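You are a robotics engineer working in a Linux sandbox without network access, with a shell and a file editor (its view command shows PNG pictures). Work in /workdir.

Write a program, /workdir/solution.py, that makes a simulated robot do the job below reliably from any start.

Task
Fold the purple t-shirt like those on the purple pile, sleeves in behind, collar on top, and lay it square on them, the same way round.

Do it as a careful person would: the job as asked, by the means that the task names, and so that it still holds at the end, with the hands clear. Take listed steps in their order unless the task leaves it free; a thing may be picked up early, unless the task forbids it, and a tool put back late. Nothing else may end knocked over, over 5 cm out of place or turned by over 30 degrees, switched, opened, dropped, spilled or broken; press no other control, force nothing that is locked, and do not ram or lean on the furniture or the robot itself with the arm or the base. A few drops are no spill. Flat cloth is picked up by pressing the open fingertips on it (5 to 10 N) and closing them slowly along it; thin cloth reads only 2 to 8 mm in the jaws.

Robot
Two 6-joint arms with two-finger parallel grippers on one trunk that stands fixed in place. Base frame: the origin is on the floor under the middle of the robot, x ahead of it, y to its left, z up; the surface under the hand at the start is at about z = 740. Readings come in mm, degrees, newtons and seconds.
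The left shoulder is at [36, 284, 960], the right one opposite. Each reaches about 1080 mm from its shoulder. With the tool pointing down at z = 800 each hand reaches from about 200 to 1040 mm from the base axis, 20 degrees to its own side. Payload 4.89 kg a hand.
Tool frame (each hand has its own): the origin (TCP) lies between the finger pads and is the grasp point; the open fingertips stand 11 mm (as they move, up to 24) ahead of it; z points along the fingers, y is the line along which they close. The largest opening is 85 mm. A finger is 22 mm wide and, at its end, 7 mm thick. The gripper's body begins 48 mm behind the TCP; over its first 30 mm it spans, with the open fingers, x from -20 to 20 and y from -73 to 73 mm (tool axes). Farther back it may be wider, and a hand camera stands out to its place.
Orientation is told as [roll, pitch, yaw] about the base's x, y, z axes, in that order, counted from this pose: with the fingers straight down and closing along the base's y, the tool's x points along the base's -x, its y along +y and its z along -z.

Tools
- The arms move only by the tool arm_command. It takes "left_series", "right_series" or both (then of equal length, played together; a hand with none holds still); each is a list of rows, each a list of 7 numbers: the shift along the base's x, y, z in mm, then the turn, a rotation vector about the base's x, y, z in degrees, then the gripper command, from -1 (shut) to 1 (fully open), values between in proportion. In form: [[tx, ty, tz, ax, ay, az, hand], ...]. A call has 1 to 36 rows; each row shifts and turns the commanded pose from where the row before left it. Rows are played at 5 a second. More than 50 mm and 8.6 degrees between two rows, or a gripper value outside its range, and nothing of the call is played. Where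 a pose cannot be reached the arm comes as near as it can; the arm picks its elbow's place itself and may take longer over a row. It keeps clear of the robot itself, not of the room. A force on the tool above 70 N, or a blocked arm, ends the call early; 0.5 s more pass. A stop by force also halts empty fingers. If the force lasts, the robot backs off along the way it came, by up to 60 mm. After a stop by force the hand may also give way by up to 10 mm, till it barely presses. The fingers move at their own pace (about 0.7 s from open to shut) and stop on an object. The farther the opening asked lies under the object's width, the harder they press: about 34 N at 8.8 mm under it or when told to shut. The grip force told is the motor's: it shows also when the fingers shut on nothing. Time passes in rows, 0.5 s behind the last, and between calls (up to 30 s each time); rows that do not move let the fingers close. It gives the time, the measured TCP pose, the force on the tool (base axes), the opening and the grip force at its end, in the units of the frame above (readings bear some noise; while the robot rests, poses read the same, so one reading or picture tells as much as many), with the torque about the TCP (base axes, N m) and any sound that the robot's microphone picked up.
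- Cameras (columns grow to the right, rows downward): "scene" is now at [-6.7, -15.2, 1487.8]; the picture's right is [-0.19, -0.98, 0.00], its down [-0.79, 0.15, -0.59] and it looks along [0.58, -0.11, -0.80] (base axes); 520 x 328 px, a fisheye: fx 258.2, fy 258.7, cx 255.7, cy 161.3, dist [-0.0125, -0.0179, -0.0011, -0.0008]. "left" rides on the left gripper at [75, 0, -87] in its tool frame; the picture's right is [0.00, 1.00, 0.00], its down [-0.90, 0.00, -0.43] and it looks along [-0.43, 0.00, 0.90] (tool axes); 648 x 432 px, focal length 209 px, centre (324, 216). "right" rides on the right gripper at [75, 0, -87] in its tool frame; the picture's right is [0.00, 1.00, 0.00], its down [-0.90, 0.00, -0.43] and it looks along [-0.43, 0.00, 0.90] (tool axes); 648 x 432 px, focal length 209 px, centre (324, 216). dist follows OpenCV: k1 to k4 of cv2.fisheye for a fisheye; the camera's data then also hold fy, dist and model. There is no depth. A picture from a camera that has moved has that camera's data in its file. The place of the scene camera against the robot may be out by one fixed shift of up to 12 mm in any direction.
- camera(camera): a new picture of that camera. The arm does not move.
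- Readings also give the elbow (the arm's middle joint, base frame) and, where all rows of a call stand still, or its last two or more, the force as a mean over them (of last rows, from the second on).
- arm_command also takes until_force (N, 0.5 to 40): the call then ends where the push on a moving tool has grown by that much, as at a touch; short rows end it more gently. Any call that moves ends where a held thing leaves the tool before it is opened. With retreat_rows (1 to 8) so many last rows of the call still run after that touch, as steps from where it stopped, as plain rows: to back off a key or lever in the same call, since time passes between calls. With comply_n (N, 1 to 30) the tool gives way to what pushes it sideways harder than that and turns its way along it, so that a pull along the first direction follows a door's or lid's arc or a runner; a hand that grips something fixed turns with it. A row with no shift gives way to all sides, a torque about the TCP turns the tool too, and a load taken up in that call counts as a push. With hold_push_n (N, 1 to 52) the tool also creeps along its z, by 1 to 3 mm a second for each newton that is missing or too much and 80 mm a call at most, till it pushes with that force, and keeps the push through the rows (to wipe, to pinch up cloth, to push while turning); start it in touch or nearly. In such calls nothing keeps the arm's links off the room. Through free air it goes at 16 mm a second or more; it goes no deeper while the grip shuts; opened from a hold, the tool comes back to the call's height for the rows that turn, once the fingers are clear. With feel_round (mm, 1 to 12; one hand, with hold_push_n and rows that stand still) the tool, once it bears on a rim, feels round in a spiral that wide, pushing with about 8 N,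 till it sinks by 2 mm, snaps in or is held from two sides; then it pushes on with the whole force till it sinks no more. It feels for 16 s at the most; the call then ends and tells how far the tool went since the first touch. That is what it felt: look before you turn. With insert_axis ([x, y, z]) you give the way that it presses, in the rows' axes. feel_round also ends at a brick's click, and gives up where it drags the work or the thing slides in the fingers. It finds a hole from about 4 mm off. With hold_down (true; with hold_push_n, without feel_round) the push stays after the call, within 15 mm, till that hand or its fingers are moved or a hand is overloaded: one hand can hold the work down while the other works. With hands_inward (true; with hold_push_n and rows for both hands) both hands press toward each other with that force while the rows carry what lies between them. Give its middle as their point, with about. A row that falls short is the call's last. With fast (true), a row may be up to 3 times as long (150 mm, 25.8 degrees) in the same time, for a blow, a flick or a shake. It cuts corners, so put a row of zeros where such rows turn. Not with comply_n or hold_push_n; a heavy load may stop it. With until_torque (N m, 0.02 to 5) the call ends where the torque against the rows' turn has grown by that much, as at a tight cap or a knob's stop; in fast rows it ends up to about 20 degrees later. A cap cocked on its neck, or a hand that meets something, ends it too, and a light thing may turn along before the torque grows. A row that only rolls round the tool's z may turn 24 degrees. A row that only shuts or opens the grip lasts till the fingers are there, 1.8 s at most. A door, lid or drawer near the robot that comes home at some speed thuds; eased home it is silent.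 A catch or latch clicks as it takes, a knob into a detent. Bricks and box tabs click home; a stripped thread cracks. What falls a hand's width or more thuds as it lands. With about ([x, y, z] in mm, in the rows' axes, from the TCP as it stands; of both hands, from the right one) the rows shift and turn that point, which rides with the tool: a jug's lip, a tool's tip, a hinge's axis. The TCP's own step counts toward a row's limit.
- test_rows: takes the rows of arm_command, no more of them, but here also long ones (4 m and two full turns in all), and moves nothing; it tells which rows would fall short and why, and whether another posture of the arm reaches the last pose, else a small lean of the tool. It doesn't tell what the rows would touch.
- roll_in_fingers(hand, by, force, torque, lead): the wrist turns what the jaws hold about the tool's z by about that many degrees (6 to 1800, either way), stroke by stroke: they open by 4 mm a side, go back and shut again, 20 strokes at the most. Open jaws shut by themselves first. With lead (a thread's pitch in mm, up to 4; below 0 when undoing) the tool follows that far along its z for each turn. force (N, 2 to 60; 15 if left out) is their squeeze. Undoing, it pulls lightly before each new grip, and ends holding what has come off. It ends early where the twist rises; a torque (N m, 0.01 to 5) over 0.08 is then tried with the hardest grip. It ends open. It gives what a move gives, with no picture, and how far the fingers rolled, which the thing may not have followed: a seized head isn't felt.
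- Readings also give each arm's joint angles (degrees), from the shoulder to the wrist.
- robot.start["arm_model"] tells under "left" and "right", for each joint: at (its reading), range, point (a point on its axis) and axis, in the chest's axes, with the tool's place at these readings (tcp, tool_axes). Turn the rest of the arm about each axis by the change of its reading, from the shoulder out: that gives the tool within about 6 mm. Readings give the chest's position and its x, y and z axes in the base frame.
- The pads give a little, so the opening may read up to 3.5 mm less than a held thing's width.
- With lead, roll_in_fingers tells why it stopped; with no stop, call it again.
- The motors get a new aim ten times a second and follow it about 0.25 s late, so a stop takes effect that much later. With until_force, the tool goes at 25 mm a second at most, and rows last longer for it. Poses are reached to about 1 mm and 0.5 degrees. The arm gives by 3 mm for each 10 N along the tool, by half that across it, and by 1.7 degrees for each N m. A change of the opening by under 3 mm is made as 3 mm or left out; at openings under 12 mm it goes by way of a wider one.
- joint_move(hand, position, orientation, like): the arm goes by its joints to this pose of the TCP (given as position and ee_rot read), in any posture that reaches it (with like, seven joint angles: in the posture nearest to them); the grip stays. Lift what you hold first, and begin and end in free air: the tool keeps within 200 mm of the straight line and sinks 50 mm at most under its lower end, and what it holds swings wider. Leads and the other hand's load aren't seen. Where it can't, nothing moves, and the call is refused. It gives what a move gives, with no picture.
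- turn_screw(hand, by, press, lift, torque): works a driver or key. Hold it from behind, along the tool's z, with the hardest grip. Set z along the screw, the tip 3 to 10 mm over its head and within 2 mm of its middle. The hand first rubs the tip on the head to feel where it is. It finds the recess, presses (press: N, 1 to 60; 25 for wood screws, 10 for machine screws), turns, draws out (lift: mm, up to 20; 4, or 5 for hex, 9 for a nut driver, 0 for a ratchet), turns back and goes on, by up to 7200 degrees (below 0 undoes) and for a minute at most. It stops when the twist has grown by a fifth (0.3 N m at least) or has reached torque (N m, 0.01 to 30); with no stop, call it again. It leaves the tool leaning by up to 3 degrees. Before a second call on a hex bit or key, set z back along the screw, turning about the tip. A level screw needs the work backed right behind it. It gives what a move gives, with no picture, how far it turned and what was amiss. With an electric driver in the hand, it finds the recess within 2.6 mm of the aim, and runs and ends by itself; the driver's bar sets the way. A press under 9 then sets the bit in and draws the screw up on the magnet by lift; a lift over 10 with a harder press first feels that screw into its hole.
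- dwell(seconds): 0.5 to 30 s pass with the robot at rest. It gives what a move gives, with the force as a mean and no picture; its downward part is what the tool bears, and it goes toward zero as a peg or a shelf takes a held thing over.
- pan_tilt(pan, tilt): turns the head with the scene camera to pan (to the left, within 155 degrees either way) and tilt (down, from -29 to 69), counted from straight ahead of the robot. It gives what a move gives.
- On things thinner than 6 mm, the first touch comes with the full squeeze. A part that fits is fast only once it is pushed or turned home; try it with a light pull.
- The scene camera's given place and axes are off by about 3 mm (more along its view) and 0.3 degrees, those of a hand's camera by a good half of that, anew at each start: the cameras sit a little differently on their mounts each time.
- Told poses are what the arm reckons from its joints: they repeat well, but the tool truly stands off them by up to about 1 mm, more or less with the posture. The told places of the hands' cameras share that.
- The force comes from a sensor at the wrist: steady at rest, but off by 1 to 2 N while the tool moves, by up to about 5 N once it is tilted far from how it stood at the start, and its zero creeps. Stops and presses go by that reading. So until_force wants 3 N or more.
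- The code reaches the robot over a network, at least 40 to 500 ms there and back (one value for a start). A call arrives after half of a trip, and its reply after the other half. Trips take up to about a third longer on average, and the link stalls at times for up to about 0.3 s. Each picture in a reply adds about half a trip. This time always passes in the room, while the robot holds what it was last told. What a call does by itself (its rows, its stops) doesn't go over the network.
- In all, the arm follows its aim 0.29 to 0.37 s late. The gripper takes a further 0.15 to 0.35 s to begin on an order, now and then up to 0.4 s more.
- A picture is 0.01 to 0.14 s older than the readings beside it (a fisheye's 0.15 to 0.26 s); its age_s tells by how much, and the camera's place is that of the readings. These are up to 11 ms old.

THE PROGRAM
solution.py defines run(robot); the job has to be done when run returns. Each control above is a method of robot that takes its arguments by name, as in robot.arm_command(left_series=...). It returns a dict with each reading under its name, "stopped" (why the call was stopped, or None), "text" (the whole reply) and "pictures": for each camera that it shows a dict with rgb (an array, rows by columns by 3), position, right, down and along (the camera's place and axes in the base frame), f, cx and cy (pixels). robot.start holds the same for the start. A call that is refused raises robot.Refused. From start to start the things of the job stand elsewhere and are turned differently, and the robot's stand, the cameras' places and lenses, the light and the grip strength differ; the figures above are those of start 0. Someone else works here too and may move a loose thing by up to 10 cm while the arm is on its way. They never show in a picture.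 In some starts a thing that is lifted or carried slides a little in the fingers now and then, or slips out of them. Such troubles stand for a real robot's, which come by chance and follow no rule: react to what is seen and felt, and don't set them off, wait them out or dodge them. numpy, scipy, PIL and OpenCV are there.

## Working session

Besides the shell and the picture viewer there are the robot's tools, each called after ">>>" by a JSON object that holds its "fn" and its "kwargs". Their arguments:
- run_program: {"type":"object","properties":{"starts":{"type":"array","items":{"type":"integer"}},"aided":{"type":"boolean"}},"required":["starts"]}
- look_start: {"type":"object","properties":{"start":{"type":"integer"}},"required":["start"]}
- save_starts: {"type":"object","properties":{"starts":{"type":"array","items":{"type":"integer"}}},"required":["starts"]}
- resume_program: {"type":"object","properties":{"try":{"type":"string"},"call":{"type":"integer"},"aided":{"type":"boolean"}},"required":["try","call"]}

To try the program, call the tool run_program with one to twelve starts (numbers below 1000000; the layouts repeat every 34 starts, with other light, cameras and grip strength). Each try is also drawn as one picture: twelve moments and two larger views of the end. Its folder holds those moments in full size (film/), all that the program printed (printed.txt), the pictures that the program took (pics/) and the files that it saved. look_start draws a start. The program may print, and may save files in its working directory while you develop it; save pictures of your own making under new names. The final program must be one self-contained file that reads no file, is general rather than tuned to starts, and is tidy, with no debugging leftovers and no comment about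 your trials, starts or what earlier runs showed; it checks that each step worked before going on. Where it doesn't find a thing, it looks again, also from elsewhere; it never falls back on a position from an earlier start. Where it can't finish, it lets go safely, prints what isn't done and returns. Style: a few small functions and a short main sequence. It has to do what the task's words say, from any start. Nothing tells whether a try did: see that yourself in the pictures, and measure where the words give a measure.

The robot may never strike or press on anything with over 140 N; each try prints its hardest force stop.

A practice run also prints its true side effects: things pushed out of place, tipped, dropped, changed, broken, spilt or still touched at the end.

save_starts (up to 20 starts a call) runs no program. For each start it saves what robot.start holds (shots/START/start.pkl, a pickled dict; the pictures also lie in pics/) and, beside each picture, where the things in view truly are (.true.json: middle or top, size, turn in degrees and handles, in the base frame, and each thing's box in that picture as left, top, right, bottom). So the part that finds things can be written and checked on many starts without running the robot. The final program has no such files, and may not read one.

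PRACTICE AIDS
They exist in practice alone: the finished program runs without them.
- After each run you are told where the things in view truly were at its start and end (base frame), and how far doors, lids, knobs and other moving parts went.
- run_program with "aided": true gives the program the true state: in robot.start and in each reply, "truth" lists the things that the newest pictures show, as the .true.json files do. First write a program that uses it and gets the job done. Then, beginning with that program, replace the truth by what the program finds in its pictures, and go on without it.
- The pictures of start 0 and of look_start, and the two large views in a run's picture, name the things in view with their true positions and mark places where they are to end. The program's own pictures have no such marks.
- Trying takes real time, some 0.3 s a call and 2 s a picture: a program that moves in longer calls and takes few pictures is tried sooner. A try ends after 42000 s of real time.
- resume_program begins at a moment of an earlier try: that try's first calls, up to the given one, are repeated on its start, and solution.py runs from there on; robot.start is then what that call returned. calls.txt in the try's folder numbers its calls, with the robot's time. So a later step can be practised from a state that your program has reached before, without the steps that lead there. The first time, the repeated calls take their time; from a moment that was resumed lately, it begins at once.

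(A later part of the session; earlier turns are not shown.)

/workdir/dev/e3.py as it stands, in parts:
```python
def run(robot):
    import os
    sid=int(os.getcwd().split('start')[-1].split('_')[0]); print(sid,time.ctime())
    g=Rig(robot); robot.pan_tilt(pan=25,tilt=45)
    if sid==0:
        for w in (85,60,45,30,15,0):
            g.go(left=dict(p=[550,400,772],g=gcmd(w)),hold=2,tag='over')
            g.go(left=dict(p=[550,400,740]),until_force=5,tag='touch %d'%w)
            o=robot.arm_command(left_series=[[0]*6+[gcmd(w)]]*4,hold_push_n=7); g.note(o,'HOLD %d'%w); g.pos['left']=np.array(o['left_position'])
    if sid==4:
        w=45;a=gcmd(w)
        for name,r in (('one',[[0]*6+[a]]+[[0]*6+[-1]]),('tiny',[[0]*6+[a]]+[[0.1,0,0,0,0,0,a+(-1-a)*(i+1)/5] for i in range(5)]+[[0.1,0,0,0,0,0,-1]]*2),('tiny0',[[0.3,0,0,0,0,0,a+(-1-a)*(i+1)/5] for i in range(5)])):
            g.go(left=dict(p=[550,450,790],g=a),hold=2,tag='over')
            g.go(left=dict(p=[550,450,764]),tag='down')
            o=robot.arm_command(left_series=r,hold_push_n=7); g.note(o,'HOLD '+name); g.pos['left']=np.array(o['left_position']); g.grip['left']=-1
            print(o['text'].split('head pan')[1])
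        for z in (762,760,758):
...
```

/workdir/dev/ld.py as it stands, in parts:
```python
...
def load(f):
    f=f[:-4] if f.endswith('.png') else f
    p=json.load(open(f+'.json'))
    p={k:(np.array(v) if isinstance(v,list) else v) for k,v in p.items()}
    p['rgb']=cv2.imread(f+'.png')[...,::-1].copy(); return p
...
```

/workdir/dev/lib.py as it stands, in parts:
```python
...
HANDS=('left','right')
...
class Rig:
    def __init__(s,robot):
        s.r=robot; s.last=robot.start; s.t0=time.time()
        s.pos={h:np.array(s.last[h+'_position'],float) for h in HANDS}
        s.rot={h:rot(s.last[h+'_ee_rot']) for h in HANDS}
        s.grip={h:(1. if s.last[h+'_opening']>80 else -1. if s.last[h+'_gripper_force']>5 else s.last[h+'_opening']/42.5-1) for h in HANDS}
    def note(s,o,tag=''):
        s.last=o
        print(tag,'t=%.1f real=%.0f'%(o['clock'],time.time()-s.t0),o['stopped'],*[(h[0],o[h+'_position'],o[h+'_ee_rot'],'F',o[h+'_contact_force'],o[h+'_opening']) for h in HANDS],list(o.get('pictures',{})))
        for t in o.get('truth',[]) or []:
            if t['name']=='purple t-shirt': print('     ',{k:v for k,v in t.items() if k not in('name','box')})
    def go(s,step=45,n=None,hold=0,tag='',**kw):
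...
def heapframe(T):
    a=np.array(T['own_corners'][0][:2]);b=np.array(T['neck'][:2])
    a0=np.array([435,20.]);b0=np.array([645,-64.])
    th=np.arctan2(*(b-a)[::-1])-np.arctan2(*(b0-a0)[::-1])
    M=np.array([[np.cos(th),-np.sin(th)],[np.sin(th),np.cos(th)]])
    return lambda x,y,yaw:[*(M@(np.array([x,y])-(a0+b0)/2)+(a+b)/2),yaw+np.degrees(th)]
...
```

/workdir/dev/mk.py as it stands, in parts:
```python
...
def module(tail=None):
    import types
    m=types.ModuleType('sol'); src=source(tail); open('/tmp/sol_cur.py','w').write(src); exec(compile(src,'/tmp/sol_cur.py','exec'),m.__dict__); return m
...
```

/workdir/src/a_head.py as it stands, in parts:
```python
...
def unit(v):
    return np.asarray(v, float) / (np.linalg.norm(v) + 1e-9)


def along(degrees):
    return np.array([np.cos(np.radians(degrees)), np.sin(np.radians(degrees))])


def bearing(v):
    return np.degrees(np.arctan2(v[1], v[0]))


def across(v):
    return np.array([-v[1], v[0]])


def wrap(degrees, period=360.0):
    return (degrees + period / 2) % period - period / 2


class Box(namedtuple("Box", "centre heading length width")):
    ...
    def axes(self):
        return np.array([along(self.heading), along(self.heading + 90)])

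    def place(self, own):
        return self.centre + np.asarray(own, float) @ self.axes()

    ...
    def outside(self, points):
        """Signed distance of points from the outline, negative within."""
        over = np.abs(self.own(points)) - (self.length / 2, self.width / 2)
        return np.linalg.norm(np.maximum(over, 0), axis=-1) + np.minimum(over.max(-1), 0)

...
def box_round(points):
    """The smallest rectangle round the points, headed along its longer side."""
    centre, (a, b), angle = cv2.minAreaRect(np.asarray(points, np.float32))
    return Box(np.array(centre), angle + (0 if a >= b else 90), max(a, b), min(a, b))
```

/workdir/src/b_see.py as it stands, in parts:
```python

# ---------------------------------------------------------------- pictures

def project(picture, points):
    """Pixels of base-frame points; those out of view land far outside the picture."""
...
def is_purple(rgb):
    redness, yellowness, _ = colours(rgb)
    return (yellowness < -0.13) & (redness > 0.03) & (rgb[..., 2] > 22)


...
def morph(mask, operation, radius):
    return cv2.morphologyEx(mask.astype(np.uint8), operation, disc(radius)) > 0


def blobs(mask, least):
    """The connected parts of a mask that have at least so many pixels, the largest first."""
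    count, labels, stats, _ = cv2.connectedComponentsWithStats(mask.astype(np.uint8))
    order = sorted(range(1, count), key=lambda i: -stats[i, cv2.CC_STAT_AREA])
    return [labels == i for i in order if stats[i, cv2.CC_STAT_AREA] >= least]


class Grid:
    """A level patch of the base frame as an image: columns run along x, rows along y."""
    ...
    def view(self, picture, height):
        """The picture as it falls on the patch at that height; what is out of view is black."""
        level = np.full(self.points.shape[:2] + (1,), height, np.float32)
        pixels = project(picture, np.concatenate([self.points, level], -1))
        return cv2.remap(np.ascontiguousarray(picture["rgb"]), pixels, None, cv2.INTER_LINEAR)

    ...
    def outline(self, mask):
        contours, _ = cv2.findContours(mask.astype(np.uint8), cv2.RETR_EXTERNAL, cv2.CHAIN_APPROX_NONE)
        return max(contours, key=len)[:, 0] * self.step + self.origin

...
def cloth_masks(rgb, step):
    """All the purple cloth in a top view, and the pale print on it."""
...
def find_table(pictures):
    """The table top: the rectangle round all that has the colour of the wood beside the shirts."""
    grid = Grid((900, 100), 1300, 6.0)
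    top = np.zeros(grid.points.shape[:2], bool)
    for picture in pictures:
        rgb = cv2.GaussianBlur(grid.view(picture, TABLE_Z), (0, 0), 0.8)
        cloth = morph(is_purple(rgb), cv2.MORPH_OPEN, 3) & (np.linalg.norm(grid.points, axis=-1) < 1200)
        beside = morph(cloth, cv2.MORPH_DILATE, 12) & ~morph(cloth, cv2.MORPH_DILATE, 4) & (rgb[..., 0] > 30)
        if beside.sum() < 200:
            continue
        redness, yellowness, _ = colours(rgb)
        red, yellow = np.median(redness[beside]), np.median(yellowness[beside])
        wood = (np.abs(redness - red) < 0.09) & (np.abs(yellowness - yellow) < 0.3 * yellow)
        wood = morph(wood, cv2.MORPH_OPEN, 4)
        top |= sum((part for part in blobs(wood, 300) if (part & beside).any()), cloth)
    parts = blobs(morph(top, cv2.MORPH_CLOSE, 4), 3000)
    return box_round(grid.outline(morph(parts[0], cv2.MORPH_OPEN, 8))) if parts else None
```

```bash
cd /workdir; python3 - <<'E'
s=open('src/b_see.py').read()
s=s.replace('''    return box_round(grid.outline(morph(parts[0], cv2.MORPH_OPEN, 8))) if parts else None
''','''    if not parts:
        return None
    rough = box_round(grid.outline(morph(parts[0], cv2.MORPH_OPEN, 8)))
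    ends = []
    for own in rough.own(grid.points[parts[0]]).T:
        counts, edges = np.histogram(own, np.arange(own.min(), own.max() + 12, 12))
        full = np.flatnonzero(counts > 0.45 * np.percentile(counts, 70))
        ends.append((edges[full[0]], edges[full[-1] + 1]))
    return Box(rough.place(np.mean(ends, 1)), rough.heading, *np.ptp(ends, axis=1))
''')
open('src/b_see.py','w').write(s)
E
cat > src/d_arms.py <<'E'

# ---------------------------------------------------------------- the arms

SIDE = {"left": 1, "right": -1}
BASE = {hand: np.array([60.0, 420.0 * side]) for hand, side in SIDE.items()}
FINGERTIP = 22.0
ARM_SPAN = 803.0
UPRIGHT_REACH = 895.0
FULL_REACH = 1035.0


class Pose(namedtuple("Pose", "point yaw lean opening")):
    """Where the fingertips are, the hand's turn, the way it leans (degrees along x and y), the jaws' opening."""

    def rotation(self):
        return (Rotation.from_rotvec([self.lean[1], -self.lean[0], 0], degrees=True)
                * Rotation.from_euler("z", self.yaw, degrees=True))

    def pointing(self):
        angle = np.radians(np.linalg.norm(self.lean))
        return np.append(unit(self.lean) * np.sin(angle), -np.cos(angle))

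    def tcp(self):
        return self.point - FINGERTIP * self.pointing()

    def blend(self, other, part):
        return Pose(*(a + (b - a) * part for a, b in zip(self[:3], other[:3])), other.opening)

    def raised(self, height):
        return self._replace(point=self.point + (0, 0, height))


def arm_heading(hand, point):
    """The direction of the upright plane in which the arm lies when its wrist is over the point."""
    offset = point[:2] - BASE[hand]
    return bearing(offset) + SIDE[hand] * np.degrees(np.arcsin(134 / max(np.linalg.norm(offset), 140)))


def in_reach(hand, pose):
    pointing = pose.pointing()
    wrist = pose.point - (242 + FINGERTIP) * pointing
    outward = along(arm_heading(hand, wrist))
    wrist = wrist - 100 * unit(np.cross(pointing, np.append(across(outward), 0)))
    return np.hypot((wrist[:2] - BASE[hand]) @ outward, wrist[2] - 960) <= ARM_SPAN


def reaching(hand, spot, height, yaw, opening=0.0, toward=None):
    """The pose at that height over the table, leaning outward no more than the arm needs."""
    point = np.append(spot, TABLE_Z + height)
    heading = arm_heading(hand, point)
    toward = along(heading if toward is None else toward)
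    yaw = heading + np.clip(yaw - heading, -160, 160)
    for lean in np.arange(0, np.interp(height, [0, 150], [40, 70]), 2.0):
        pose = Pose(point, yaw, lean * toward, opening)
        if in_reach(hand, pose):
            break
    return pose


def pinching(hand, spot, closing, opening):
    """The pose with both fingertips on the table, closing along the given line as far as reach allows."""
    heading = arm_heading(hand, spot)
    freedom = np.interp(np.linalg.norm(spot - BASE[hand]), [UPRIGHT_REACH, UPRIGHT_REACH + 5, FULL_REACH], [90, 60, 10])
    yaw = heading + np.clip(wrap(bearing(closing) + 90 - heading, 180), -freedom, freedom)
    pose = reaching(hand, spot, 0, yaw, opening, toward=yaw)
    return pose.raised(11 * np.sin(np.radians(np.linalg.norm(pose.lean))) - np.interp(opening, [45, 60, 85], [0, 3, 11]))


class Arms:
    """Moves the two hands through poses and keeps track of where they are."""

    def __init__(self, robot):
        self.robot = robot
        self.pose = {}
        for hand in HANDS:
            opening = robot.start[hand + "_opening"]
            self.pose[hand] = Pose(None, 0.0, None, min(opening, 85.0) if opening > 15 else 0.0)
        self.read(robot.start)

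    def read(self, reply):
        self.reply = reply
        for hand, last in self.pose.items():
            rotation = Rotation.from_euler("xyz", reply[hand + "_ee_rot"], degrees=True)
            pointing = rotation.apply([0, 0, -1])
            lean = unit(pointing[:2]) * np.degrees(np.arccos(min(1.0, -pointing[2])))
            upright = Rotation.from_rotvec([lean[1], -lean[0], 0], degrees=True).inv() * rotation
            point = reply[hand + "_position"] + FINGERTIP * pointing
            heading = arm_heading(hand, point)
            yaw = heading + wrap(upright.as_rotvec(degrees=True)[2] - heading)
            self.pose[hand] = Pose(point, yaw, lean, last.opening)

    def play(self, series, **options):
        """Sends rows for the hands named; tells whether all of them were played."""
        for first in range(0, len(next(iter(series.values()))), 36):
            part = {hand + "_series": np.array(rows[first:first + 36], float).tolist() for hand, rows in series.items()}
            self.read(self.robot.arm_command(**part, **options))
            for hand in series:
                self.pose[hand] = self.pose[hand]._replace(opening=(part[hand + "_series"][-1][6] + 1) * 42.5)
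            if self.reply["stopped"]:
                return False
        return True

    def move(self, *stops, step=48.0, **options):
        """Takes the hands through the stops, each a pose for one or both, by at most step mm a row."""
        at = {hand: self.pose[hand] for hand in HANDS if any(hand in stop for stop in stops)}
        series = {hand: [] for hand in at}
        most_turn = 22.0 if options.get("fast") else 7.5
        for stop in stops:
            to = {**at, **stop}
            count = int(max(max(np.linalg.norm(to[h].tcp() - at[h].tcp()) / step,
                                np.hypot(to[h].yaw - at[h].yaw, np.linalg.norm(to[h].lean - at[h].lean)) / most_turn)
                            for h in at)) + 1
            for hand in at:
                path = [at[hand].blend(to[hand], i / count) for i in range(count + 1)]
                for a, b in itertools.pairwise(path):
                    turn = (b.rotation() * a.rotation().inv()).as_rotvec(degrees=True)
                    series[hand].append([*(b.tcp() - a.tcp()), *turn, b.opening / 42.5 - 1])
            at = to
        return self.play(series, **options)

    def jaws(self, hands, openings, **options):
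        """Rows that stand still, one for each opening."""
        return self.play({hand: [[0] * 6 + [opening / 42.5 - 1] for opening in openings] for hand in hands}, **options)

    def to(self, spots, height, turn=0.0):
        """A stop with the hands over these spots, their jaws as they are."""
        return {hand: reaching(hand, spot, height, self.pose[hand].yaw + turn, self.pose[hand].opening)
                for hand, spot in spots.items()}

    def spots(self, hands):
        return {hand: self.pose[hand].point[:2] for hand in hands}

    def picture(self, camera):
        reply = self.robot.camera(camera=camera)
        return reply["pictures"][camera]

E
cat > src/e_plan.py <<'E'

# ---------------------------------------------------------------- where to work

def strain(hand, spots, height=0.0):
    """How awkward it is for the hand to reach the spots: nothing when near, over 10 when it cannot."""
    distance = np.linalg.norm(spots - BASE[hand], axis=-1)
    limit = np.interp(height, [0, 380, 500, 620], [FULL_REACH, FULL_REACH, 1000, 935])
    return ((np.maximum(distance - limit + 160, 0) / 160) ** 2 + np.maximum(distance - limit, 0) / 2
            + np.maximum(330 - distance, 0) / 20)


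def off_arm(hand, spot, other):
    """How far the other spot lies to the inner side of the arm that reaches the spot."""
    arm, offset = spot - BASE[hand], other - BASE[hand]
    part = np.clip((arm * offset).sum(-1) / (arm * arm).sum(-1), 0, 1)
    distance = np.linalg.norm(offset - part[..., None] * arm, axis=-1)
    inner = SIDE[hand] * (arm[..., 1] * offset[..., 0] - arm[..., 0] * offset[..., 1]) > 0
    return np.where(inner | (part == 1), distance, -distance)


def pair_strain(left, right, height=0.0):
    """The same for both hands at once, which also have to keep clear of each other's arms."""
    room = np.minimum(off_arm("left", left, right), off_arm("right", right, left))
    return (strain("left", left, height) + strain("right", right, height)
            + (np.maximum(200 - room, 0) / 80) ** 2 + np.maximum(120 - room, 0) / 3)


def either_way(first, second):
    """The strain of taking one hand along each of two paths, shared out the better way."""
    return np.minimum(sum(pair_strain(a, b) for a, b in zip(first, second)),
                      sum(pair_strain(b, a) for a, b in zip(first, second)))


def either_hand(path):
    return np.minimum(*(sum(strain(hand, spot) for spot in path) for hand in HANDS))


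class Bench:
    """The table and the pile on it."""

    def __init__(self, table, pile):
        self.table, self.pile = table, pile
        own = np.mgrid[-table.length / 2:table.length / 2:25, -table.width / 2:table.width / 2:25]
        spots = table.place(own.reshape(2, -1).T)
        self.spots = spots[np.minimum(strain("left", spots), strain("right", spots)) < 30]

    def crowding(self, spots):
        """The cost of cloth lying at the spots: nothing when well on the table and clear of the pile."""
        clear = np.minimum(-self.table.outside(spots) - 10, self.pile.outside(spots) - 10)
        return (np.clip(60 - clear, 0, 60) / 60) ** 2 + np.maximum(-clear, 0) / 10

    def best(self, headings, cost):
        """The spot and heading of least cost; cost gets a function that places own coordinates there."""
        found = []
        for heading in headings:
            costs = cost(lambda *own: self.spots + np.array(own) @ [along(heading), along(heading + 90)])
            found.append((costs.min(), heading, self.spots[costs.argmin()]))
        least, heading, spot = min(found, key=lambda entry: entry[0])
        return Box(spot, heading, 0, 0), least

E
cat > dev/e4.py <<'E'

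import os, time
class Log:
    def __init__(s,r):
        s.r=r; s.start=r.start; s.Refused=r.Refused; s.t0=time.time(); s.n=0; s.truth=None; s.note(r.start,'start')
    def note(s,o,tag):
        T=[t for t in o.get('truth') or [] if t['name']=='purple t-shirt']
        if T: s.truth=T[0]
        if 'clock' not in o: return o
        f=lambda v:' '.join('%.0f'%x for x in v)
        print('#%d %s t=%.1f real=%.0f'%(s.n,tag,o['clock'],time.time()-s.t0),*['%s(%s|%s|F %s|o %.1f)'%(h[0],f(o[h+'_position']),f(o[h+'_ee_rot']),f(o[h+'_contact_force']),o[h+'_opening']) for h in HANDS],(o['stopped'] or '')[:90],flush=True)
        if T: print('     T',' | '.join(f(c) for c in T[0].get('own_corners',[])),'N',f(T[0].get('neck',[])),'open',T[0].get('lies_open'),'top',T[0].get('top_z'),{k:v for k,v in T[0].items() if k not in('name','own_corners','neck','lies_open','top_z','box','corners','centre')} or '',flush=True)
        return o
    def __getattr__(s,k):
        def call(**kw):
            s.n+=1
            return s.note(getattr(s.r,k)(**kw),k[:6]+' '+(kw.get('camera') or ''))
        return call

def say(*a): print('==',*a,flush=True)
def pinch(A,V,grasps,thick=4,opening=None,push=7):
    w=opening or V['w']
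    P={h:pinching(h,s,c,w) for h,(s,c) in grasps.items()}
    say('pinch',{h:(p.point.round(),round(p.yaw),p.lean.round()) for h,p in P.items()})
    A.move({h:p.raised(90) for h,p in P.items()},{h:p.raised(thick+3) for h,p in P.items()})
    A.jaws(P,[w]*3+[w*(1-(i+1)/V['n']) for i in range(V['n'])],hold_push_n=push,insert_axis=[0,0,-1])
def release(A,hands,up=110):
    A.jaws(hands,[40])
    A.move({h:A.pose[h].raised(up) for h in hands},step=40)
def look(A,c,hands=HANDS):
    A.move({h:reaching(h,np.array([min(c[0],820),c[1]+SIDE[h]*130]),430,-90*SIDE[h],85) for h in hands})
    return [A.picture(h) for h in hands]
def pair(first,second):
    a=sum(pair_strain(p,q) for p,q in zip(first,second)); b=sum(pair_strain(q,p) for p,q in zip(first,second))
    return (('left','right'),a) if a<=b else (('right','left'),b)
def corners(R):
    return np.array(R.truth['own_corners'])[:,:2],np.array(R.truth['neck'])[:2]
def inward(mask,grid,p,r=45):
    pts=grid.points[mask]; d=np.linalg.norm(pts-p,axis=1); q=pts[d<r]
    return unit(q.mean(0)-p) if len(q)>5 else unit(pts.mean(0)-p)
def shirt_mask(pics,B,c):
    grid=Grid(c,500,2.5); m=np.zeros(grid.points.shape[:2],bool)
    for p in pics: m|=cloth_masks(grid.view(p,TABLE_Z+5),grid.step)[0]
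    m&=(B.pile.outside(grid.points)>35)&(B.table.outside(grid.points)<0)
    return blobs(m,50)[0],grid
def corner_grasp(V,p,inw,inset=18):
    return (p+inw*inset, across(inw) if V['dir']=='across' else inw)
def hang(A,B,V,D0,Dmax,H,mid,e):
    sp=A.spots(HANDS); turn=wrap(bearing(e)-bearing(sp['left']-sp['right']))
    at=lambda D:{h:mid+SIDE[h]*e*D/2 for h in HANDS}
    A.move(A.to(sp,130),A.to(at(D0),H,turn))
    A.move(A.to(at(Dmax),H),step=12,until_force=3.5)
    sp=A.spots(HANDS); D=np.linalg.norm(sp['left']-sp['right']); say('width',D)
    if V['shake']:
        A.play({h:[[0,0,z,0,0,0,-1] for z in (-90,0,90,0,-90,0,90)] for h in HANDS},fast=True)
    A.picture('scene')
    return D-8
def lay(A,F,D,L,s,V):
    # F: frame with origin between the hands at the end, heading toward the trailing end; s: side of left hand
    at=lambda a:{h:F.place((a,s*SIDE[h]*D/2)) for h in HANDS}
    sp=A.spots(HANDS); t=at(0); turn=wrap(bearing(t['left']-t['right'])-bearing(sp['left']-sp['right']))
    A.move(A.to(at(L+20),L+40,turn),A.to(at(L+20),L+40,turn),A.to(at(70),35,turn),A.to(at(0),10,turn),step=V['step'])
    release(A,HANDS)
def lay_cost(B,D,L,s,flat):
    def cost(at):
        c=pair_strain(at(0,s*D/2),at(0,-s*D/2))+pair_strain(at(L+20,s*D/2),at(L+20,-s*D/2),L+40)
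        c=c+sum(B.crowding(at(a,b)) for a in (0,L/2,L) for b in (-D/2,0,D/2))
        if not flat: return c+sum(either_way([at(0,b)],[at(L,b/2)]) for b in(-D/2,D/2))*.5
        for k in (1,-1):
            c=c+B.crowding(at(400,k*280))+B.crowding(at(310,k*240))
            hem,slv=[at(10,k*160),at(10,k*50)],[at(370,k*255),at(370,-k*45)]
            c=c+np.minimum(either_way(hem,slv),3+either_hand(hem)+either_hand(slv))
        return c+either_way([at(460,90),at(10,90)],[at(460,-90),at(10,-90)])
    return cost
def arc(A,paths,rise=0.6,end=12):
    hs=list(paths); stops=[]
    for t,k in ((0.12,0.55),(0.3,0.9),(0.5,1),(0.7,0.85),(0.88,0.45),(1,0)):
        st={}
        for h,(p,q) in paths.items():
            r=np.linalg.norm(q-p)/2
            st.update(A.to({h:p+(q-p)*t},max(k*(rise*r+15),0)+end*t))
        stops.append(st)
    A.move(*stops,step=30)
def run(robot):
    sid=int(os.getcwd().split('start')[-1].split('_')[0]); print(sid,time.ctime())
    k=[0,4,7,11,17,18,21,22,24,26,30,31].index(sid)
    V=dict(w=(45,45,32)[k%3],n=(2,1)[k//6],dir=('across','along')[k%2],shake=(k//2)%2,step=(48,35)[(k//3)%2],two=k%4!=3,half=('top','hem')[(k//2)%2],last=('mid','two','two')[k%3])
    print(V)
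    R=Log(robot); A=Arms(R)
    P=[t for t in robot.start['truth'] if t['name'].startswith('folded')]; P=max(P,key=lambda t:t['centre'][2])
    B=Bench(find_table(robot.start['pictures'].values()),Box(np.array(P['centre'][:2]),P['yaw']+90,244,215)); print(B.table,B.pile)
    R.pan_tilt(pan=10,tilt=45)
    C,N=corners(R); a0,b0=np.array([435,20.]),np.array([645,-64.])
    th=bearing(N-C[0])-bearing(b0-a0); HF=Box((C[0]+N)/2,th,0,0); tab=HF.place(np.array([643,-25])-(a0+b0)/2)
    look(A,np.array(R.truth['centre'][:2]))
    A.move({'right':reaching('right',np.array([450,-400.]),400,0,85)})
    pinch(A,V,{'left':(tab,along(th+90))},thick=6,opening=45)
    def cost(at):
        return strain('left',at(-100,0),600)+pair_strain(at(350,0),at(0,0))+sum(B.crowding(at(a,b)) for a in(-100,0,120,240) for b in(-80,80))
    F,c=B.best(range(0,360,15),cost); say('strip',F,c)
    A.move(A.to(A.spots(['left']),250),A.to({'left':F.place((-100,0))},600))
    A.move(A.to({'left':F.place((350,0))},130))
    A.move({'right':reaching('right',F.place((-60,0)),230,F.heading if abs(F.heading)<120 else 0,V['w'])})
    pic=A.picture('right'); A.picture('scene')
    m,grid=shirt_mask([pic],B,F.centre)
    pts=grid.points[m]; tip=pts[np.argmax(np.linalg.norm(pts-F.place((350,0)),axis=1))]
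    say('tip',tip)
    pinch(A,V,{'right':corner_grasp(V,tip,inward(m,grid,tip))})
    F,c=B.best(range(-60,61,15),lay_cost(B,510,320,1,False)); say('lay1',F,c)
    D=hang(A,B,V,440,620,400,F.place((340,0)),along(F.heading+90))
    lay(A,F,D,320,1,V)
    for attempt in range(3):
        pics=look(A,F.place((200,0))); A.picture('scene')
        C,N=corners(R)
        if attempt and R.truth['lies_open']>0.88 and down: break
        if attempt==2: break
        m,grid=shirt_mask(pics,B,F.place((200,0)))
        hs,c=pair([C[0]],[C[1]]); say('hem',hs,c)
        pinch(A,V,{h:corner_grasp(V,p,inward(m,grid,p)) for h,p in zip(hs,C[:2])})
        mid=np.array([600,F.centre[1]])
        D=hang(A,B,V,260,420,530,mid,along(90))
        p=A.picture('scene'); rgb=p['rgb']; pur=morph(is_purple(rgb),cv2.MORPH_OPEN,1)
        uv=project(p,np.array([[*mid,TABLE_Z+330]],np.float32))[0].astype(int)
        part=min(blobs(pur,300),key=lambda b:np.linalg.norm(np.argwhere(b)[:,::-1]-uv,axis=1).min())
        holes=ndimage.binary_fill_holes(morph(part,cv2.MORPH_CLOSE,4))&~pur&(rgb.mean(2)>1.6*np.median(rgb[part].mean(1)))
        front=holes.sum()>25; say('print pixels',holes.sum())
        s=1 if front else -1
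        F,c=B.best([(0 if front else 180)+a for a in range(-75,76,15)],lay_cost(B,D,480,s,True)); say('lay2',F,c)
        lay(A,F,D,480,s,V); down=True
    if R.truth['lies_open']<0.7: return
    hm=(C[0]+C[1])/2; S=Box(hm,bearing(N-hm),0,0); L=np.linalg.norm(N-hm)
    own=S.own(C); say('own',own.round(),L)
    for k2 in (1,-1):
        C,N=corners(R); own=S.own(C)
        hem=own[np.argmax(own[:2,1]*k2)]+(16,-k2*14); slv=own[2+np.argmax(own[2:,1]*k2)]+(-22,-k2*24)
        line=k2*104
        paths=[[S.place(p),S.place((p[0],2*line-p[1]))] for p in (hem,slv)]
        closing=S.axes()[0 if V['dir']=='across' else 1]
        hs,c=pair(*paths); say('side',hs,c,np.round(paths))
        if V['two'] and c<8: jobs=[dict(zip(hs,paths))]
        else: jobs=[{min(HANDS,key=lambda h:sum(strain(h,q) for q in p)):p} for p in paths[::-1]]
        for job in jobs:
            for h in HANDS:
                if h not in job: A.move({h:reaching(h,BASE[h]+(380,60*SIDE[h]),400,0,85)})
            pinch(A,V,{h:(p[0],closing) for h,p in job.items()})
            arc(A,job); release(A,job)
        look(A,S.place((240,0)))
    top,bot=L-12,14
    a,b=(top,bot+8) if V['half']=='top' else (bot,top-8)
    paths=[[S.place((a,y)),S.place((b,y))] for y in (85,-85)]
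    hs,c=pair(*paths); say('half',hs,c)
    job=dict(zip(hs,paths))
    pinch(A,V,{h:(p[0],S.axes()[1 if V['dir']=='across' else 0]) for h,p in job.items()},thick=8,opening=50)
    arc(A,job,end=22); release(A,job)
    pics=look(A,S.place((b+np.sign(a-b)*120,0))); m,grid=shirt_mask(pics,B,S.place((b,0)))
    out=np.sign(b-a); own=S.own(grid.points[m]); edge=out*np.percentile(out*own[:,0],97.5); y0=np.mean(np.percentile(own[:,1],[2,98])); Lp=np.ptp(np.percentile(own[:,0],[1,99]))
    say('packet',edge,y0,Lp,np.ptp(np.percentile(own[:,1],[1,99])))
    # turn that brings the hanging packet's front to face the pile's near end
    facing=S.heading+(0 if out>0 else 180)+(0 if V['half']=='top' else 180)
    turn=wrap(B.pile.heading-facing); say('turn',turn)
    two=V['last']=='two' and abs(turn)<100
    if two:
        hs,c=pair([S.place((edge,80))],[S.place((edge,-80))]); ys=dict(zip(hs,(80,-80))); land={'left':80,'right':-80}
    else:
        A.move({'left':reaching('left',BASE['left']+(380,60),400,0,85)}); ys={'right':0}; land={'right':0}
    pinch(A,V,{h:(S.place((edge-out*14,y0+y)),S.axes()[0]) for h,y in ys.items()},thick=12,opening=65,push=9)
    if not two and abs(A.pose['right'].yaw+turn-arm_heading('right',B.pile.centre))>160: turn-=np.sign(turn)*360
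    at=lambda a:{h:B.pile.place((a,y)) for h,y in land.items()}
    sp=A.spots(ys); back={h:p-out*S.axes()[0]*150 for h,p in sp.items()}
    A.move(A.to(back,200),A.to(back,330),step=35); A.picture('scene')
    A.move(A.to(at(-130),330,turn),step=35); A.picture('scene')
    A.move(A.to(at(-130),41+225),A.to(at(-20),41+170),A.to(at(80),41+60),A.to(at(108),41+12),step=28)
    release(A,ys)
    look(A,B.pile.centre,['right']); A.picture('scene')
    A.move({'right':reaching('right',B.pile.centre,200,0,85)}); A.picture('right')
E
cat > dev/dry.py <<'E'
import sys,os,pickle,json;sys.path.insert(0,'/workdir/dev')
import numpy as np,mk
from scipy.spatial.transform import Rotation as Rot
S=mk.module('/workdir/dev/e4.py')
class Dry:
    class Refused(Exception): pass
    def __init__(s,i):
        s.start=pickle.load(open(f'/workdir/shots/{i}/start.pkl','rb')); s.start['truth']=json.load(open(f'/workdir/shots/{i}/pics/000_scene.true.json'))['things']
        s.o=dict(s.start); s.o.pop('truth')
    def pan_tilt(s,**k): return s.o
    def camera(s,camera): return s.o
    def arm_command(s,**k):
        for h in ('left','right'):
            R=Rot.from_euler('xyz',s.o[h+'_ee_rot'],degrees=True); p=np.array(s.o[h+'_position'])
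            rows=k.get(h+'_series',[]); f=3 if k.get('fast') else 1
            for r in rows:
                assert np.linalg.norm(r[:3])<=50*f and np.linalg.norm(r[3:6])<=8.6*f and abs(r[6])<=1,r
                p=p+r[:3];R=Rot.from_rotvec(r[3:6],degrees=True)*R
            s.o[h+'_position']=p;s.o[h+'_ee_rot']=R.as_euler('xyz',degrees=True)
        s.o['clock']+=.2*max(len(k.get(h+'_series',[])) for h in('left','right'))+.7
        return s.o
for i in map(int,sys.argv[1:]):
    os.makedirs(f'/tmp/x_start{i}',exist_ok=True);os.chdir(f'/tmp/x_start{i}')
    n=[0]; c0=S.corners
    def corners(R):
        n[0]+=1
        if n[0]<3: return c0(R)
        R.truth['lies_open']=.95
        F=S.Box(np.array([400,100.]),30,0,0); return F.place([(0,170),(0,-170),(400,280),(400,-280)]),F.place((470,0))
    S.corners=corners
    S.run(Dry(i)); S.corners=c0
E
python3 dev/dry.py 0 | cut -c1-200 | grep -v "^     T" | head -120; for i in 4 7 11 17 18 21 22 24 26 30 31; do python3 dev/dry.py $i | grep -E "strip|lay|Error|Box" | cut -c1-250; done
```

```text
0 Thu Dec 31 15:17:49 2026
{'w': 45, 'n': 2, 'dir': 'across', 'shake': 0, 'step': 48, 'two': True, 'half': 'top', 'last': 'mid'}
#0 start t=0.0 real=0 l(523 202 1091|0 0 0|F 0 0 0|o 85.2) r(506 -241 1105|0 0 -0|F 0 0 0|o 85.2) 
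Box(centre=array([640.1294903 , 342.06897968]), heading=89.67630004882812, length=np.float64(1632.0), width=np.float64(816.0)) Box(centre=array([ 500., -315.]), heading=14.0, length=244, width=215)
#1 pan_ti  t=0.0 real=0 l(523 202 1091|0 0 0|F 0 0 0|o 85.2) r(506 -241 1105|0 0 -0|F 0 0 0|o 85.2) 
#2 arm_co  t=3.3 real=0 l(530 115 1192|0 0 -90|F 0 0 0|o 85.2) r(530 -145 1192|0 0 90|F 0 0 0|o 85.2) 
#3 camera left t=3.3 real=0 l(530 115 1192|0 0 -90|F 0 0 0|o 85.2) r(530 -145 1192|0 0 90|F 0 0 0|o 85.2) 
#4 camera right t=3.3 real=0 l(530 115 1192|0 0 -90|F 0 0 0|o 85.2) r(530 -145 1192|0 0 90|F 0 0 0|o 85.2) 
#5 arm_co  t=6.6 real=0 l(530 115 1192|0 0 -90|F 0 0 0|o 85.2) r(450 -400 1162|0 0 -0|F 0 0 0|o 85.2) 
== pinch {'left': (array([643., -25., 740.]), 0, array([ 0., -0.]))}
#6 arm_co  t=10.1 real=0 l(643 -25 771|0 0 -0|F 0 0 0|o 85.2) r(450 -400 1162|0 0 -0|F 0 0 0|o 85.2) 
#7 arm_co  t=11.8 real=0 l(643 -25 771|0 0 -0|F 0 0 0|o 85.2) r(450 -400 1162|0 0 -0|F 0 0 0|o 85.2) 
== strip Box(centre=array([495.92276294, -48.12253712]), heading=15, length=0, width=0) 0.0
#8 arm_co  t=15.5 real=0 l(399 -73 1362|-1 -1 0|F 0 0 0|o 85.2) r(450 -400 1162|0 0 -0|F 0 0 0|o 85.2) 
#9 arm_co  t=19.0 real=0 l(834 42 892|-0 -0 0|F 0 0 0|o 85.2) r(450 -400 1162|0 0 -0|F 0 0 0|o 85.2) 
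#10 arm_co  t=21.3 real=0 l(834 42 892|-0 -0 0|F 0 0 0|o 85.2) r(438 -64 992|0 0 15|F 0 0 0|o 85.2) 
#11 camera right t=21.3 real=0 l(834 42 892|-0 -0 0|F 0 0 0|o 85.2) r(438 -64 992|0 0 15|F 0 0 0|o 85.2) 
#12 camera scene t=21.3 real=0 l(834 42 892|-0 -0 0|F 0 0 0|o 85.2) r(438 -64 992|0 0 15|F 0 0 0|o 85.2) 
== tip [433.42276   16.877441]
== pinch {'right': (array([451.,  21., 740.]), 12, array([0., 0.]))}
#13 arm_co  t=23.2 real=0 l(834 42 892|-0 -0 0|F 0 0 0|o 85.2) r(451 21 769|0 0 12|F 0 0 0|o 85.2) 
#14 arm_co  t=24.9 real=0 l(834 42 892|-0 -0 0|F 0 0 0|o 85.2) r(451 21 769|0 0 12|F 0 0 0|o 85.2) 
== lay1 Box(centre=array([522.89972392, 301.73063719]), heading=-60, length=0, width=0) 0.030484949095760074
#15 arm_co  t=27.6 real=0 l(877 119 1161|-11 -14 28|F 0 0 0|o 85.2) r(502 -103 1162|0 0 39|F 0 0 0|o 85.2) 
#16 arm_co  t=29.9 real=0 l(950 164 1159|-18 -24 31|F 0 0 0|o 85.2) r(424 -148 1162|0 0 39|F 0 0 0|o 85.2) 
== width 619.9999999984631
#17 camera scene t=29.9 real=0 l(950 164 1159|-18 -24 31|F 0 0 0|o 85.2) r(424 -148 1162|0 0 39|F 0 0 0|o 85.2) 
#18 arm_co  t=33.2 real=0 l(788 455 772|-0 -0 27|F 0 0 0|o 85.2) r(258 149 772|0 0 39|F 0 0 0|o 85.2) 
#19 arm_co  t=34.1 real=0 l(788 455 772|-0 -0 27|F 0 0 0|o 85.2) r(258 149 772|0 0 39|F 0 0 0|o 85.2) 
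#20 arm_co  t=35.4 real=0 l(788 455 882|-0 -0 27|F 0 0 0|o 85.2) r(258 149 882|0 0 39|F 0 0 0|o 85.2) 
#21 arm_co  t=39.3 real=0 l(623 259 1192|-0 -0 -90|F 0 0 0|o 85.2) r(623 -1 1192|0 0 90|F 0 0 0|o 85.2) 
#22 camera left t=39.3 real=0 l(623 259 1192|-0 -0 -90|F 0 0 0|o 85.2) r(623 -1 1192|0 0 90|F 0 0 0|o 85.2) 
#23 camera right t=39.3 real=0 l(623 259 1192|-0 -0 -90|F 0 0 0|o 85.2) r(623 -1 1192|0 0 90|F 0 0 0|o 85.2) 
#24 camera scene t=39.3 real=0 l(623 259 1192|-0 -0 -90|F 0 0 0|o 85.2) r(623 -1 1192|0 0 90|F 0 0 0|o 85.2) 
== hem ('left', 'right') 0.28783137790246766
== pinch {'left': (array([453.,  23., 740.]), 10, array([0., 0.])), 'right': (array([550., -77., 740.]), -9, array([ 0., -0.]))}
#25 arm_co  t=43.2 real=0 l(453 23 769|-0 -0 10|F 0 0 0|o 85.2) r(550 -77 769|0 0 -9|F 0 0 0|o 85.2) 
#26 arm_co  t=44.9 real=0 l(453 23 769|-0 -0 10|F 0 0 0|o 85.2) r(550 -77 769|0 0 -9|F 0 0 0|o 85.2) 
#27 arm_co  t=48.8 real=0 l(600 432 1292|-0 -0 -34|F 0 0 0|o 85.2) r(594 167 1291|20 0 -53|F 0 0 0|o 85.2) 
#28 arm_co  t=50.9 real=0 l(600 512 1292|0 0 -34|F 0 0 0|o 85.2) r(596 89 1292|12 -1 -53|F 0 0 0|o 85.2) 
== width 419.99999999981344
#29 camera scene t=50.9 real=0 l(600 512 1292|0 0 -34|F 0 0 0|o 85.2) r(596 89 1292|12 -1 -53|F 0 0 0|o 85.2) 
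#30 camera scene t=50.9 real=0 l(600 512 1292|0 0 -34|F 0 0 0|o 85.2) r(596 89 1292|12 -1 -53|F 0 0 0|o 85.2) 
== print pixels 84
== lay2 Box(centre=array([371.20723782,   2.58286491]), heading=15, length=0, width=0) 1.1960098448246523
#31 arm_co  t=56.6 real=1 l(318 202 772|-0 -0 -19|F 0 0 0|o 85.2) r(425 -196 772|0 -0 -38|F 0 0 0|o 85.2) 
#32 arm_co  t=57.5 real=1 l(318 202 772|-0 -0 -19|F 0 0 0|o 85.2) r(425 -196 772|0 -0 -38|F 0 0 0|o 85.2) 
#33 arm_co  t=58.8 real=1 l(318 202 882|-0 -0 -19|F 0 0 0|o 85.2) r(425 -196 882|0 -0 -38|F 0 0 0|o 85.2) 
#34 arm_co  t=63.1 real=1 l(564 184 1192|-0 -0 -90|F 0 0 0|o 85.2) r(564 -76 1192|0 -0 90|F 0 0 0|o 85.2) 
#35 camera left t=63.1 real=1 l(564 184 1192|-0 -0 -90|F 0 0 0|o 85.2) r(564 -76 1192|0 -0 90|F 0 0 0|o 85.2) 
#36 camera right t=63.1 real=1 l(564 184 1192|-0 -0 -90|F 0 0 0|o 85.2) r(564 -76 1192|0 -0 90|F 0 0 0|o 85.2) 
#37 camera scene t=63.1 real=1 l(564 184 1192|-0 -0 -90|F 0 0 0|o 85.2) r(564 -76 1192|0 -0 90|F 0 0 0|o 85.2) 
== own [[   0.  170.]
 [  -0. -170.]
 [ 400.  280.]
 [ 400. -280.]] 469.99999999999994
== side ('right', 'left') 0.06489968041389053 [[[336. 243.]
  [388. 153.]]

 [[599. 511.]
  [751. 247.]]]
== pinch {'right': (array([336., 243., 740.]), 120, array([-0.,  0.])), 'left': (array([599., 511., 740.]), -60, array([ 0., -0.]))}
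#38 arm_co  t=66.4 real=1 l(599 511 769|-0 -0 -60|F 0 0 0|o 85.2) r(336 243 769|0 -0 120|F 0 0 0|o 85.2) 
#39 arm_co  t=68.1 real=1 l(599 511 769|-0 -0 -60|F 0 0 0|o 85.2) r(336 243 769|0 -0 120|F 0 0 0|o 85.2) 
#40 arm_co  t=72.2 real=1 l(751 247 774|-0 -0 -60|F 0 0 0|o 85.2) r(388 153 774|0 -0 120|F 0 0 0|o 85.2) 
#41 arm_co  t=73.1 real=1 l(751 247 774|-0 -0 -60|F 0 0 0|o 85.2) r(388 153 774|0 -0 120|F 0 0 0|o 85.2) 
#42 arm_co  t=74.4 real=1 l(751 247 884|-0 -0 -60|F 0 0 0|o 85.2) r(388 153 884|0 -0 120|F 0 0 0|o 85.2) 
#43 arm_co  t=76.7 real=1 l(608 350 1192|-0 -0 -90|F 0 0 0|o 85.2) r(608 90 1192|0 -0 90|F 0 0 0|o 85.2) 
#44 camera left t=76.7 real=1 l(608 350 1192|-0 -0 -90|F 0 0 0|o 85.2) r(608 90 1192|0 -0 90|F 0 0 0|o 85.2) 
#45 camera right t=76.7 real=1 l(608 350 1192|-0 -0 -90|F 0 0 0|o 85.2) r(608 90 1192|0 -0 90|F 0 0 0|o 85.2) 
== side ('right', 'left') 0.0 [[[492. -27.]
  [440.  63.]]

 [[855.  67.]
  [703. 331.]]]
== pinch {'right': (array([492., -27., 740.]), -60, array([ 0., -0.])), 'left': (array([855.,  67., 740.]), -60, array([ 0., -0.]))}
#46 arm_co  t=82.0 real=1 l(855 67 769|-0 -0 -60|F 0 0 0|o 85.2) r(492 -27 769|0 -0 -60|F 0 0 0|o 85.2) 
#47 arm_co  t=83.7 real=1 l(855 67 769|-0 -0 -60|F 0 0 0|o 85.2) r(492 -27 769|0 -0 -60|F 0 0 0|o 85.2) 
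#48 arm_co  t=87.8 real=1 l(703 331 774|0 0 -60|F 0 0 0|o 85.2) r(440 63 774|0 -0 -60|F 0 0 0|o 85.2) 
#49 arm_co  t=88.7 real=1 l(703 331 774|0 0 -60|F 0 0 0|o 85.2) r(440 63 774|0 -0 -60|F 0 0 0|o 85.2) 
#50 arm_co  t=90.0 real=1 l(703 331 884|0 0 -60|F 0 0 0|o 85.2) r(440 63 884|0 -0 -60|F 0 0 0|o 85.2) 
#51 arm_co  t=94.9 real=1 l(608 350 1192|-0 -0 -90|F 0 0 0|o 85.2) r(608 90 1192|0 -0 90|F 0 0 0|o 85.2) 
#52 camera left t=94.9 real=1 l(608 350 1192|-0 -0 -90|F 0 0 0|o 85.2) r(608 90 1192|0 -0 90|F 0 0 0|o 85.2) 
#53 camera right t=94.9 real=1 l(608 350 1192|-0 -0 -90|F 0 0 0|o 85.2) r(608 90 1192|0 -0 90|F 0 0 0|o 85.2) 
== half ('left', 'right') 1.2333312707894082
== pinch {'left': (array([754., 403., 739.]), 30, array([0., 0.])), 'right': (array([839., 255., 745.]), 30, array([28., 16.]))}
#54 arm_co  t=99.4 real=1 l(754 403 772|-0 -0 30|F 0 0 0|o 85.2) r(829 250 774|0 -32 30|F 0 0 0|o 85.2) 
#55 arm_co  t=101.1 real=1 l(754 403 772|-0 -0 30|F 0 0 0|o 85.2) r(829 250 774|0 -32 30|F 0 0 0|o 85.2) 
#56 arm_co  t=105.8 real=1 l(377 185 784|-0 -0 30|F 0 0 0|o 85.2) r(462 37 784|0 -0 30|F 0 0 0|o 85.2) 
#57 arm_co  t=106.7 real=1 l(377 185 784|-0 -0 30|F 0 0 0|o 85.2) r(462 37 784|0 -0 30|F 0 0 0|o 85.2) 
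#58 arm_co  t=108.0 real=1 l(377 185 894|-0 -0 30|F 0 0 0|o 85.2) r(462 37 894|0 -0 30|F 0 0 0|o 85.2) 
#59 arm_co  t=112.1 real=1 l(523 301 1192|-0 -0 -90|F 0 0 0|o 85.2) r(523 41 1192|0 -0 90|F 0 0 0|o 85.2) 
#60 camera left t=112.1 real=1 l(523 301 1192|-0 -0 -90|F 0 0 0|o 85.2) r(523 41 1192|0 -0 90|F 0 0 0|o 85.2) 
#61 camera right t=112.1 real=1 l(523 301 1192|-0 -0 -90|F 0 0 0|o 85.2) r(523 41 1192|0 -0 90|F 0 0 0|o 85.2) 
== packet -30.791048189176934 -165.64305913677367 204.96287950283224 223.1494382603512
== turn 164.0
#62 arm_co  t=115.2 real=1 l(440 480 1162|-0 -0 0|F 0 0 0|o 85.2) r(523 41 1192|0 -0 90|F 0 0 0|o 85.2) 
== pinch {'right': (array([468., -52., 735.]), -60, array([ 0., -0.]))}
#63 arm_co  t=120.5 real=1 l(440 480 1162|-0 -0 0|F 0 0 0|o 85.2) r(468 -52 772|0 -0 -60|F 0 0 0|o 85.2) 
#64 arm_co  t=122.2 real=1 l(440 480 1162|-0 -0 0|F 0 0 0|o 85.2) r(468 -52 772|-0 -0 -60|F 0 0 0|o 85.2) 
#65 arm_co  t=125.1 real=1 l(440 480 1162|-0 -0 0|F 0 0 0|o 85.2) r(598 23 1092|0 0 -60|F 0 0 0|o 85.2) 
#66 camera scene t=125.1 real=1 l(440 480 1162|-0 -0 0|F 0 0 0|o 85.2) r(598 23 1092|0 0 -60|F 0 0 0|o 85.2) 
#67 arm_co  t=130.2 real=1 l(440 480 1162|-0 -0 0|F 0 0 0|o 85.2) r(374 -346 1092|-0 -0 104|F 0 0 0|o 85.2) 
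#68 camera scene t=130.2 real=1 l(440 480 1162|-0 -0 0|F 0 0 0|o 85.2) r(374 -346 1092|-0 -0 104|F 0 0 0|o 85.2) 
#69 arm_co  t=134.1 real=1 l(440 480 1162|-0 -0 0|F 0 0 0|o 85.2) r(605 -289 815|-0 -0 104|F 0 0 0|o 85.2) 
#70 arm_co  t=135.0 real=1 l(440 480 1162|-0 -0 0|F 0 0 0|o 85.2) r(605 -289 815|-0 -0 104|F 0 0 0|o 85.2) 
#71 arm_co  t=136.3 real=1 l(440 480 1162|-0 -0 0|F 0 0 0|o 85.2) r(605 -289 925|-0 -0 104|F 0 0 0|o 85.2) 
#72 arm_co  t=138.4 real=1 l(440 480 1162|-0 -0 0|F 0 0 0|o 85.2) r(500 -445 1192|-0 -0 90|F 0 0 0|o 85.2) 
#73 camera right t=138.4 real=1 l(440 480 1162|-0 -0 0|F 0 0 0|o 85.2) r(500 -445 1192|-0 -0 90|F 0 0 0|o 85.2) 
#74 camera scene t=138.4 real=1 l(440 480 1162|-0 -0 0|F 0 0 0|o 85.2) r(500 -445 1192|-0 -0 90|F 0 0 0|o 85.2) 
#75 arm_co  t=141.7 real=1 l(440 480 1162|-0 -0 0|F 0 0 0|o 85.2) r(500 -315 962|-0 -0 0|F 0 0 0|o 85.2) 
#76 camera right t=141.7 real=1 l(440 480 1162|-0 -0 0|F 0 0 0|o 85.2) r(500 -315 962|-0 -0 0|F 0 0 0|o 85.2) 
Box(centre=array([617.43353082, 285.10304878]), heading=89.4974136352539, length=np.float64(1428.0), width=np.float64(768.0)) Box(centre=array([ 482., -256.]), heading=19.0, length=244, width=215)
== strip Box(centre=array([499.12227153,  22.13071958]), heading=15, length=0, width=0) 0.0
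== lay1 Box(centre=array([526.75281204, 321.89988616]), heading=-60, length=0, width=0) 0.059799359871236274
== lay2 Box(centre=array([374.56566424,  73.22525528]), heading=0, length=0, width=0) 1.5404664512871182
Box(centre=array([830.44836436, 385.800179  ]), heading=91.56935477256775, length=np.float64(1644.0), width=np.float64(804.0)) Box(centre=array([ 681., -274.]), heading=-3.0, length=244, width=215)
== strip Box(centre=array([667.01653874,  34.19238845]), heading=45, length=0, width=0) 0.0
== lay1 Box(centre=array([488.65880725, 154.35277967]), heading=0, length=0, width=0) 0.6972035176970263
== lay2 Box(centre=array([490.02815641, 104.37153436]), heading=0, length=0, width=0) 6.811344864289377
Box(centre=array([656., 288.]), heading=90.0, length=np.float64(1428.0), width=np.float64(792.0)) Box(centre=array([ 498., -263.]), heading=11.0, length=244, width=215)
== strip Box(centre=array([452.,  -1.]), heading=15, length=0, width=0) 0.0
== lay1 Box(centre=array([552., 324.]), heading=-60, length=0, width=0) 0.13997138775734713
== lay2 Box(centre=array([377.,  99.]), heading=0, length=0, width=0) 1.8672639881365045
Box(centre=array([639.43836371, 145.0952729 ]), heading=90.4814658164978, length=np.float64(1356.0), width=np.float64(804.0)) Box(centre=array([ 546., -356.]), heading=4.0, length=244, width=215)
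== strip Box(centre=array([418.36213581, -84.77056071]), heading=0, length=0, width=0) 0.0
== lay1 Box(centre=array([391.89248213,  90.01318406]), heading=0, length=0, width=0) 0.026456013377513507
== lay2 Box(centre=array([367.73367127, -10.19336193]), heading=15, length=0, width=0) 0.7116486144314345
Box(centre=array([717.81871805, 178.55938675]), heading=89.58179473876953, length=np.float64(1320.0), width=np.float64(768.0)) Box(centre=array([ 593., -311.]), heading=1.0, length=244, width=215)
== strip Box(centre=array([525.47349203,  -5.04157737]), heading=15, length=0, width=0) 0.0
== lay1 Box(centre=array([401.38919602, 120.86746712]), heading=0, length=0, width=0) 0.08991620314745542
== lay2 Box(centre=array([401.02424632,  70.86879902]), heading=0, length=0, width=0) 2.021486419010492
Box(centre=array([739.64853426, 238.86657863]), heading=89.70466613769531, length=np.float64(1344.0), width=np.float64(816.0)) Box(centre=array([ 591., -251.]), heading=9.0, length=244, width=215)
== strip Box(centre=array([521.50711238,  17.98805985]), heading=15, length=0, width=0) 0.0
== lay1 Box(centre=array([397.41081492, 193.63005072]), heading=0, length=0, width=0) 0.27653119622991684
== lay2 Box(centre=array([396.76649923,  68.6317113 ]), heading=15, length=0, width=0) 3.42601328228056
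Box(centre=array([638.05045417, 118.45858804]), heading=91.54815781116486, length=np.float64(1320.0), width=np.float64(816.0)) Box(centre=array([ 449., -336.]), heading=-4.0, length=244, width=215)
== strip Box(centre=array([500.42503458, -45.31944432]), heading=15, length=0, width=0) 0.0
== lay1 Box(centre=array([370.0672307 , 151.23040423]), heading=-15, length=0, width=0) 0.008162453364442096
== lay2 Box(centre=array([347.77807278,  50.59147817]), heading=0, length=0, width=0) 0.6651161618796
Box(centre=array([656., 234.]), heading=90.0, length=np.float64(1548.0), width=np.float64(804.0)) Box(centre=array([ 534., -361.]), heading=-2.0, length=244, width=215)
== strip Box(centre=array([483., -65.]), heading=15, length=0, width=0) 0.0
== lay1 Box(centre=array([383.,  85.]), heading=0, length=0, width=0) 0.014180604992752727
== lay2 Box(centre=array([333.,  35.]), heading=0, length=0, width=0) 0.7272477646531859
Box(centre=array([609.04799783, 401.30989235]), heading=89.7347412109375, length=np.float64(1644.0), width=np.float64(816.0)) Box(centre=array([ 447., -252.]), heading=-13.0, length=244, width=215)
== strip Box(centre=array([540.32649621,  29.6240637 ]), heading=15, length=0, width=0) 0.0
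== lay1 Box(centre=array([341.2545641 , 230.54784489]), heading=-15, length=0, width=0) 0.06022202055908002
== lay2 Box(centre=array([341.02308297, 180.54838073]), heading=-15, length=0, width=0) 1.3225457780290522
Box(centre=array([608.95119803, 249.7888435 ]), heading=89.6279525756836, length=np.float64(1452.0), width=np.float64(804.0)) Box(centre=array([ 499., -325.]), heading=7.0, length=244, width=215)
== strip Box(centre=array([384.00138393, -49.75678096]), heading=0, length=0, width=0) 0.0
== lay1 Box(centre=array([511.27144104, 299.42416434]), heading=-60, length=0, width=0) 0.009410592855352444
== lay2 Box(centre=array([359.65125168,  50.40344597]), heading=0, length=0, width=0) 0.9173285658972172
Box(centre=array([740., 120.]), heading=90.0, length=np.float64(1296.0), width=np.float64(804.0)) Box(centre=array([ 655., -340.]), heading=-5.0, length=244, width=215)
== strip Box(centre=array([567., -28.]), heading=30, length=0, width=0) 0.0
== lay1 Box(centre=array([417.,  97.]), heading=0, length=0, width=0) 0.07215202491707372
== lay2 Box(centre=array([417., -28.]), heading=15, length=0, width=0) 1.8841748037877522
```

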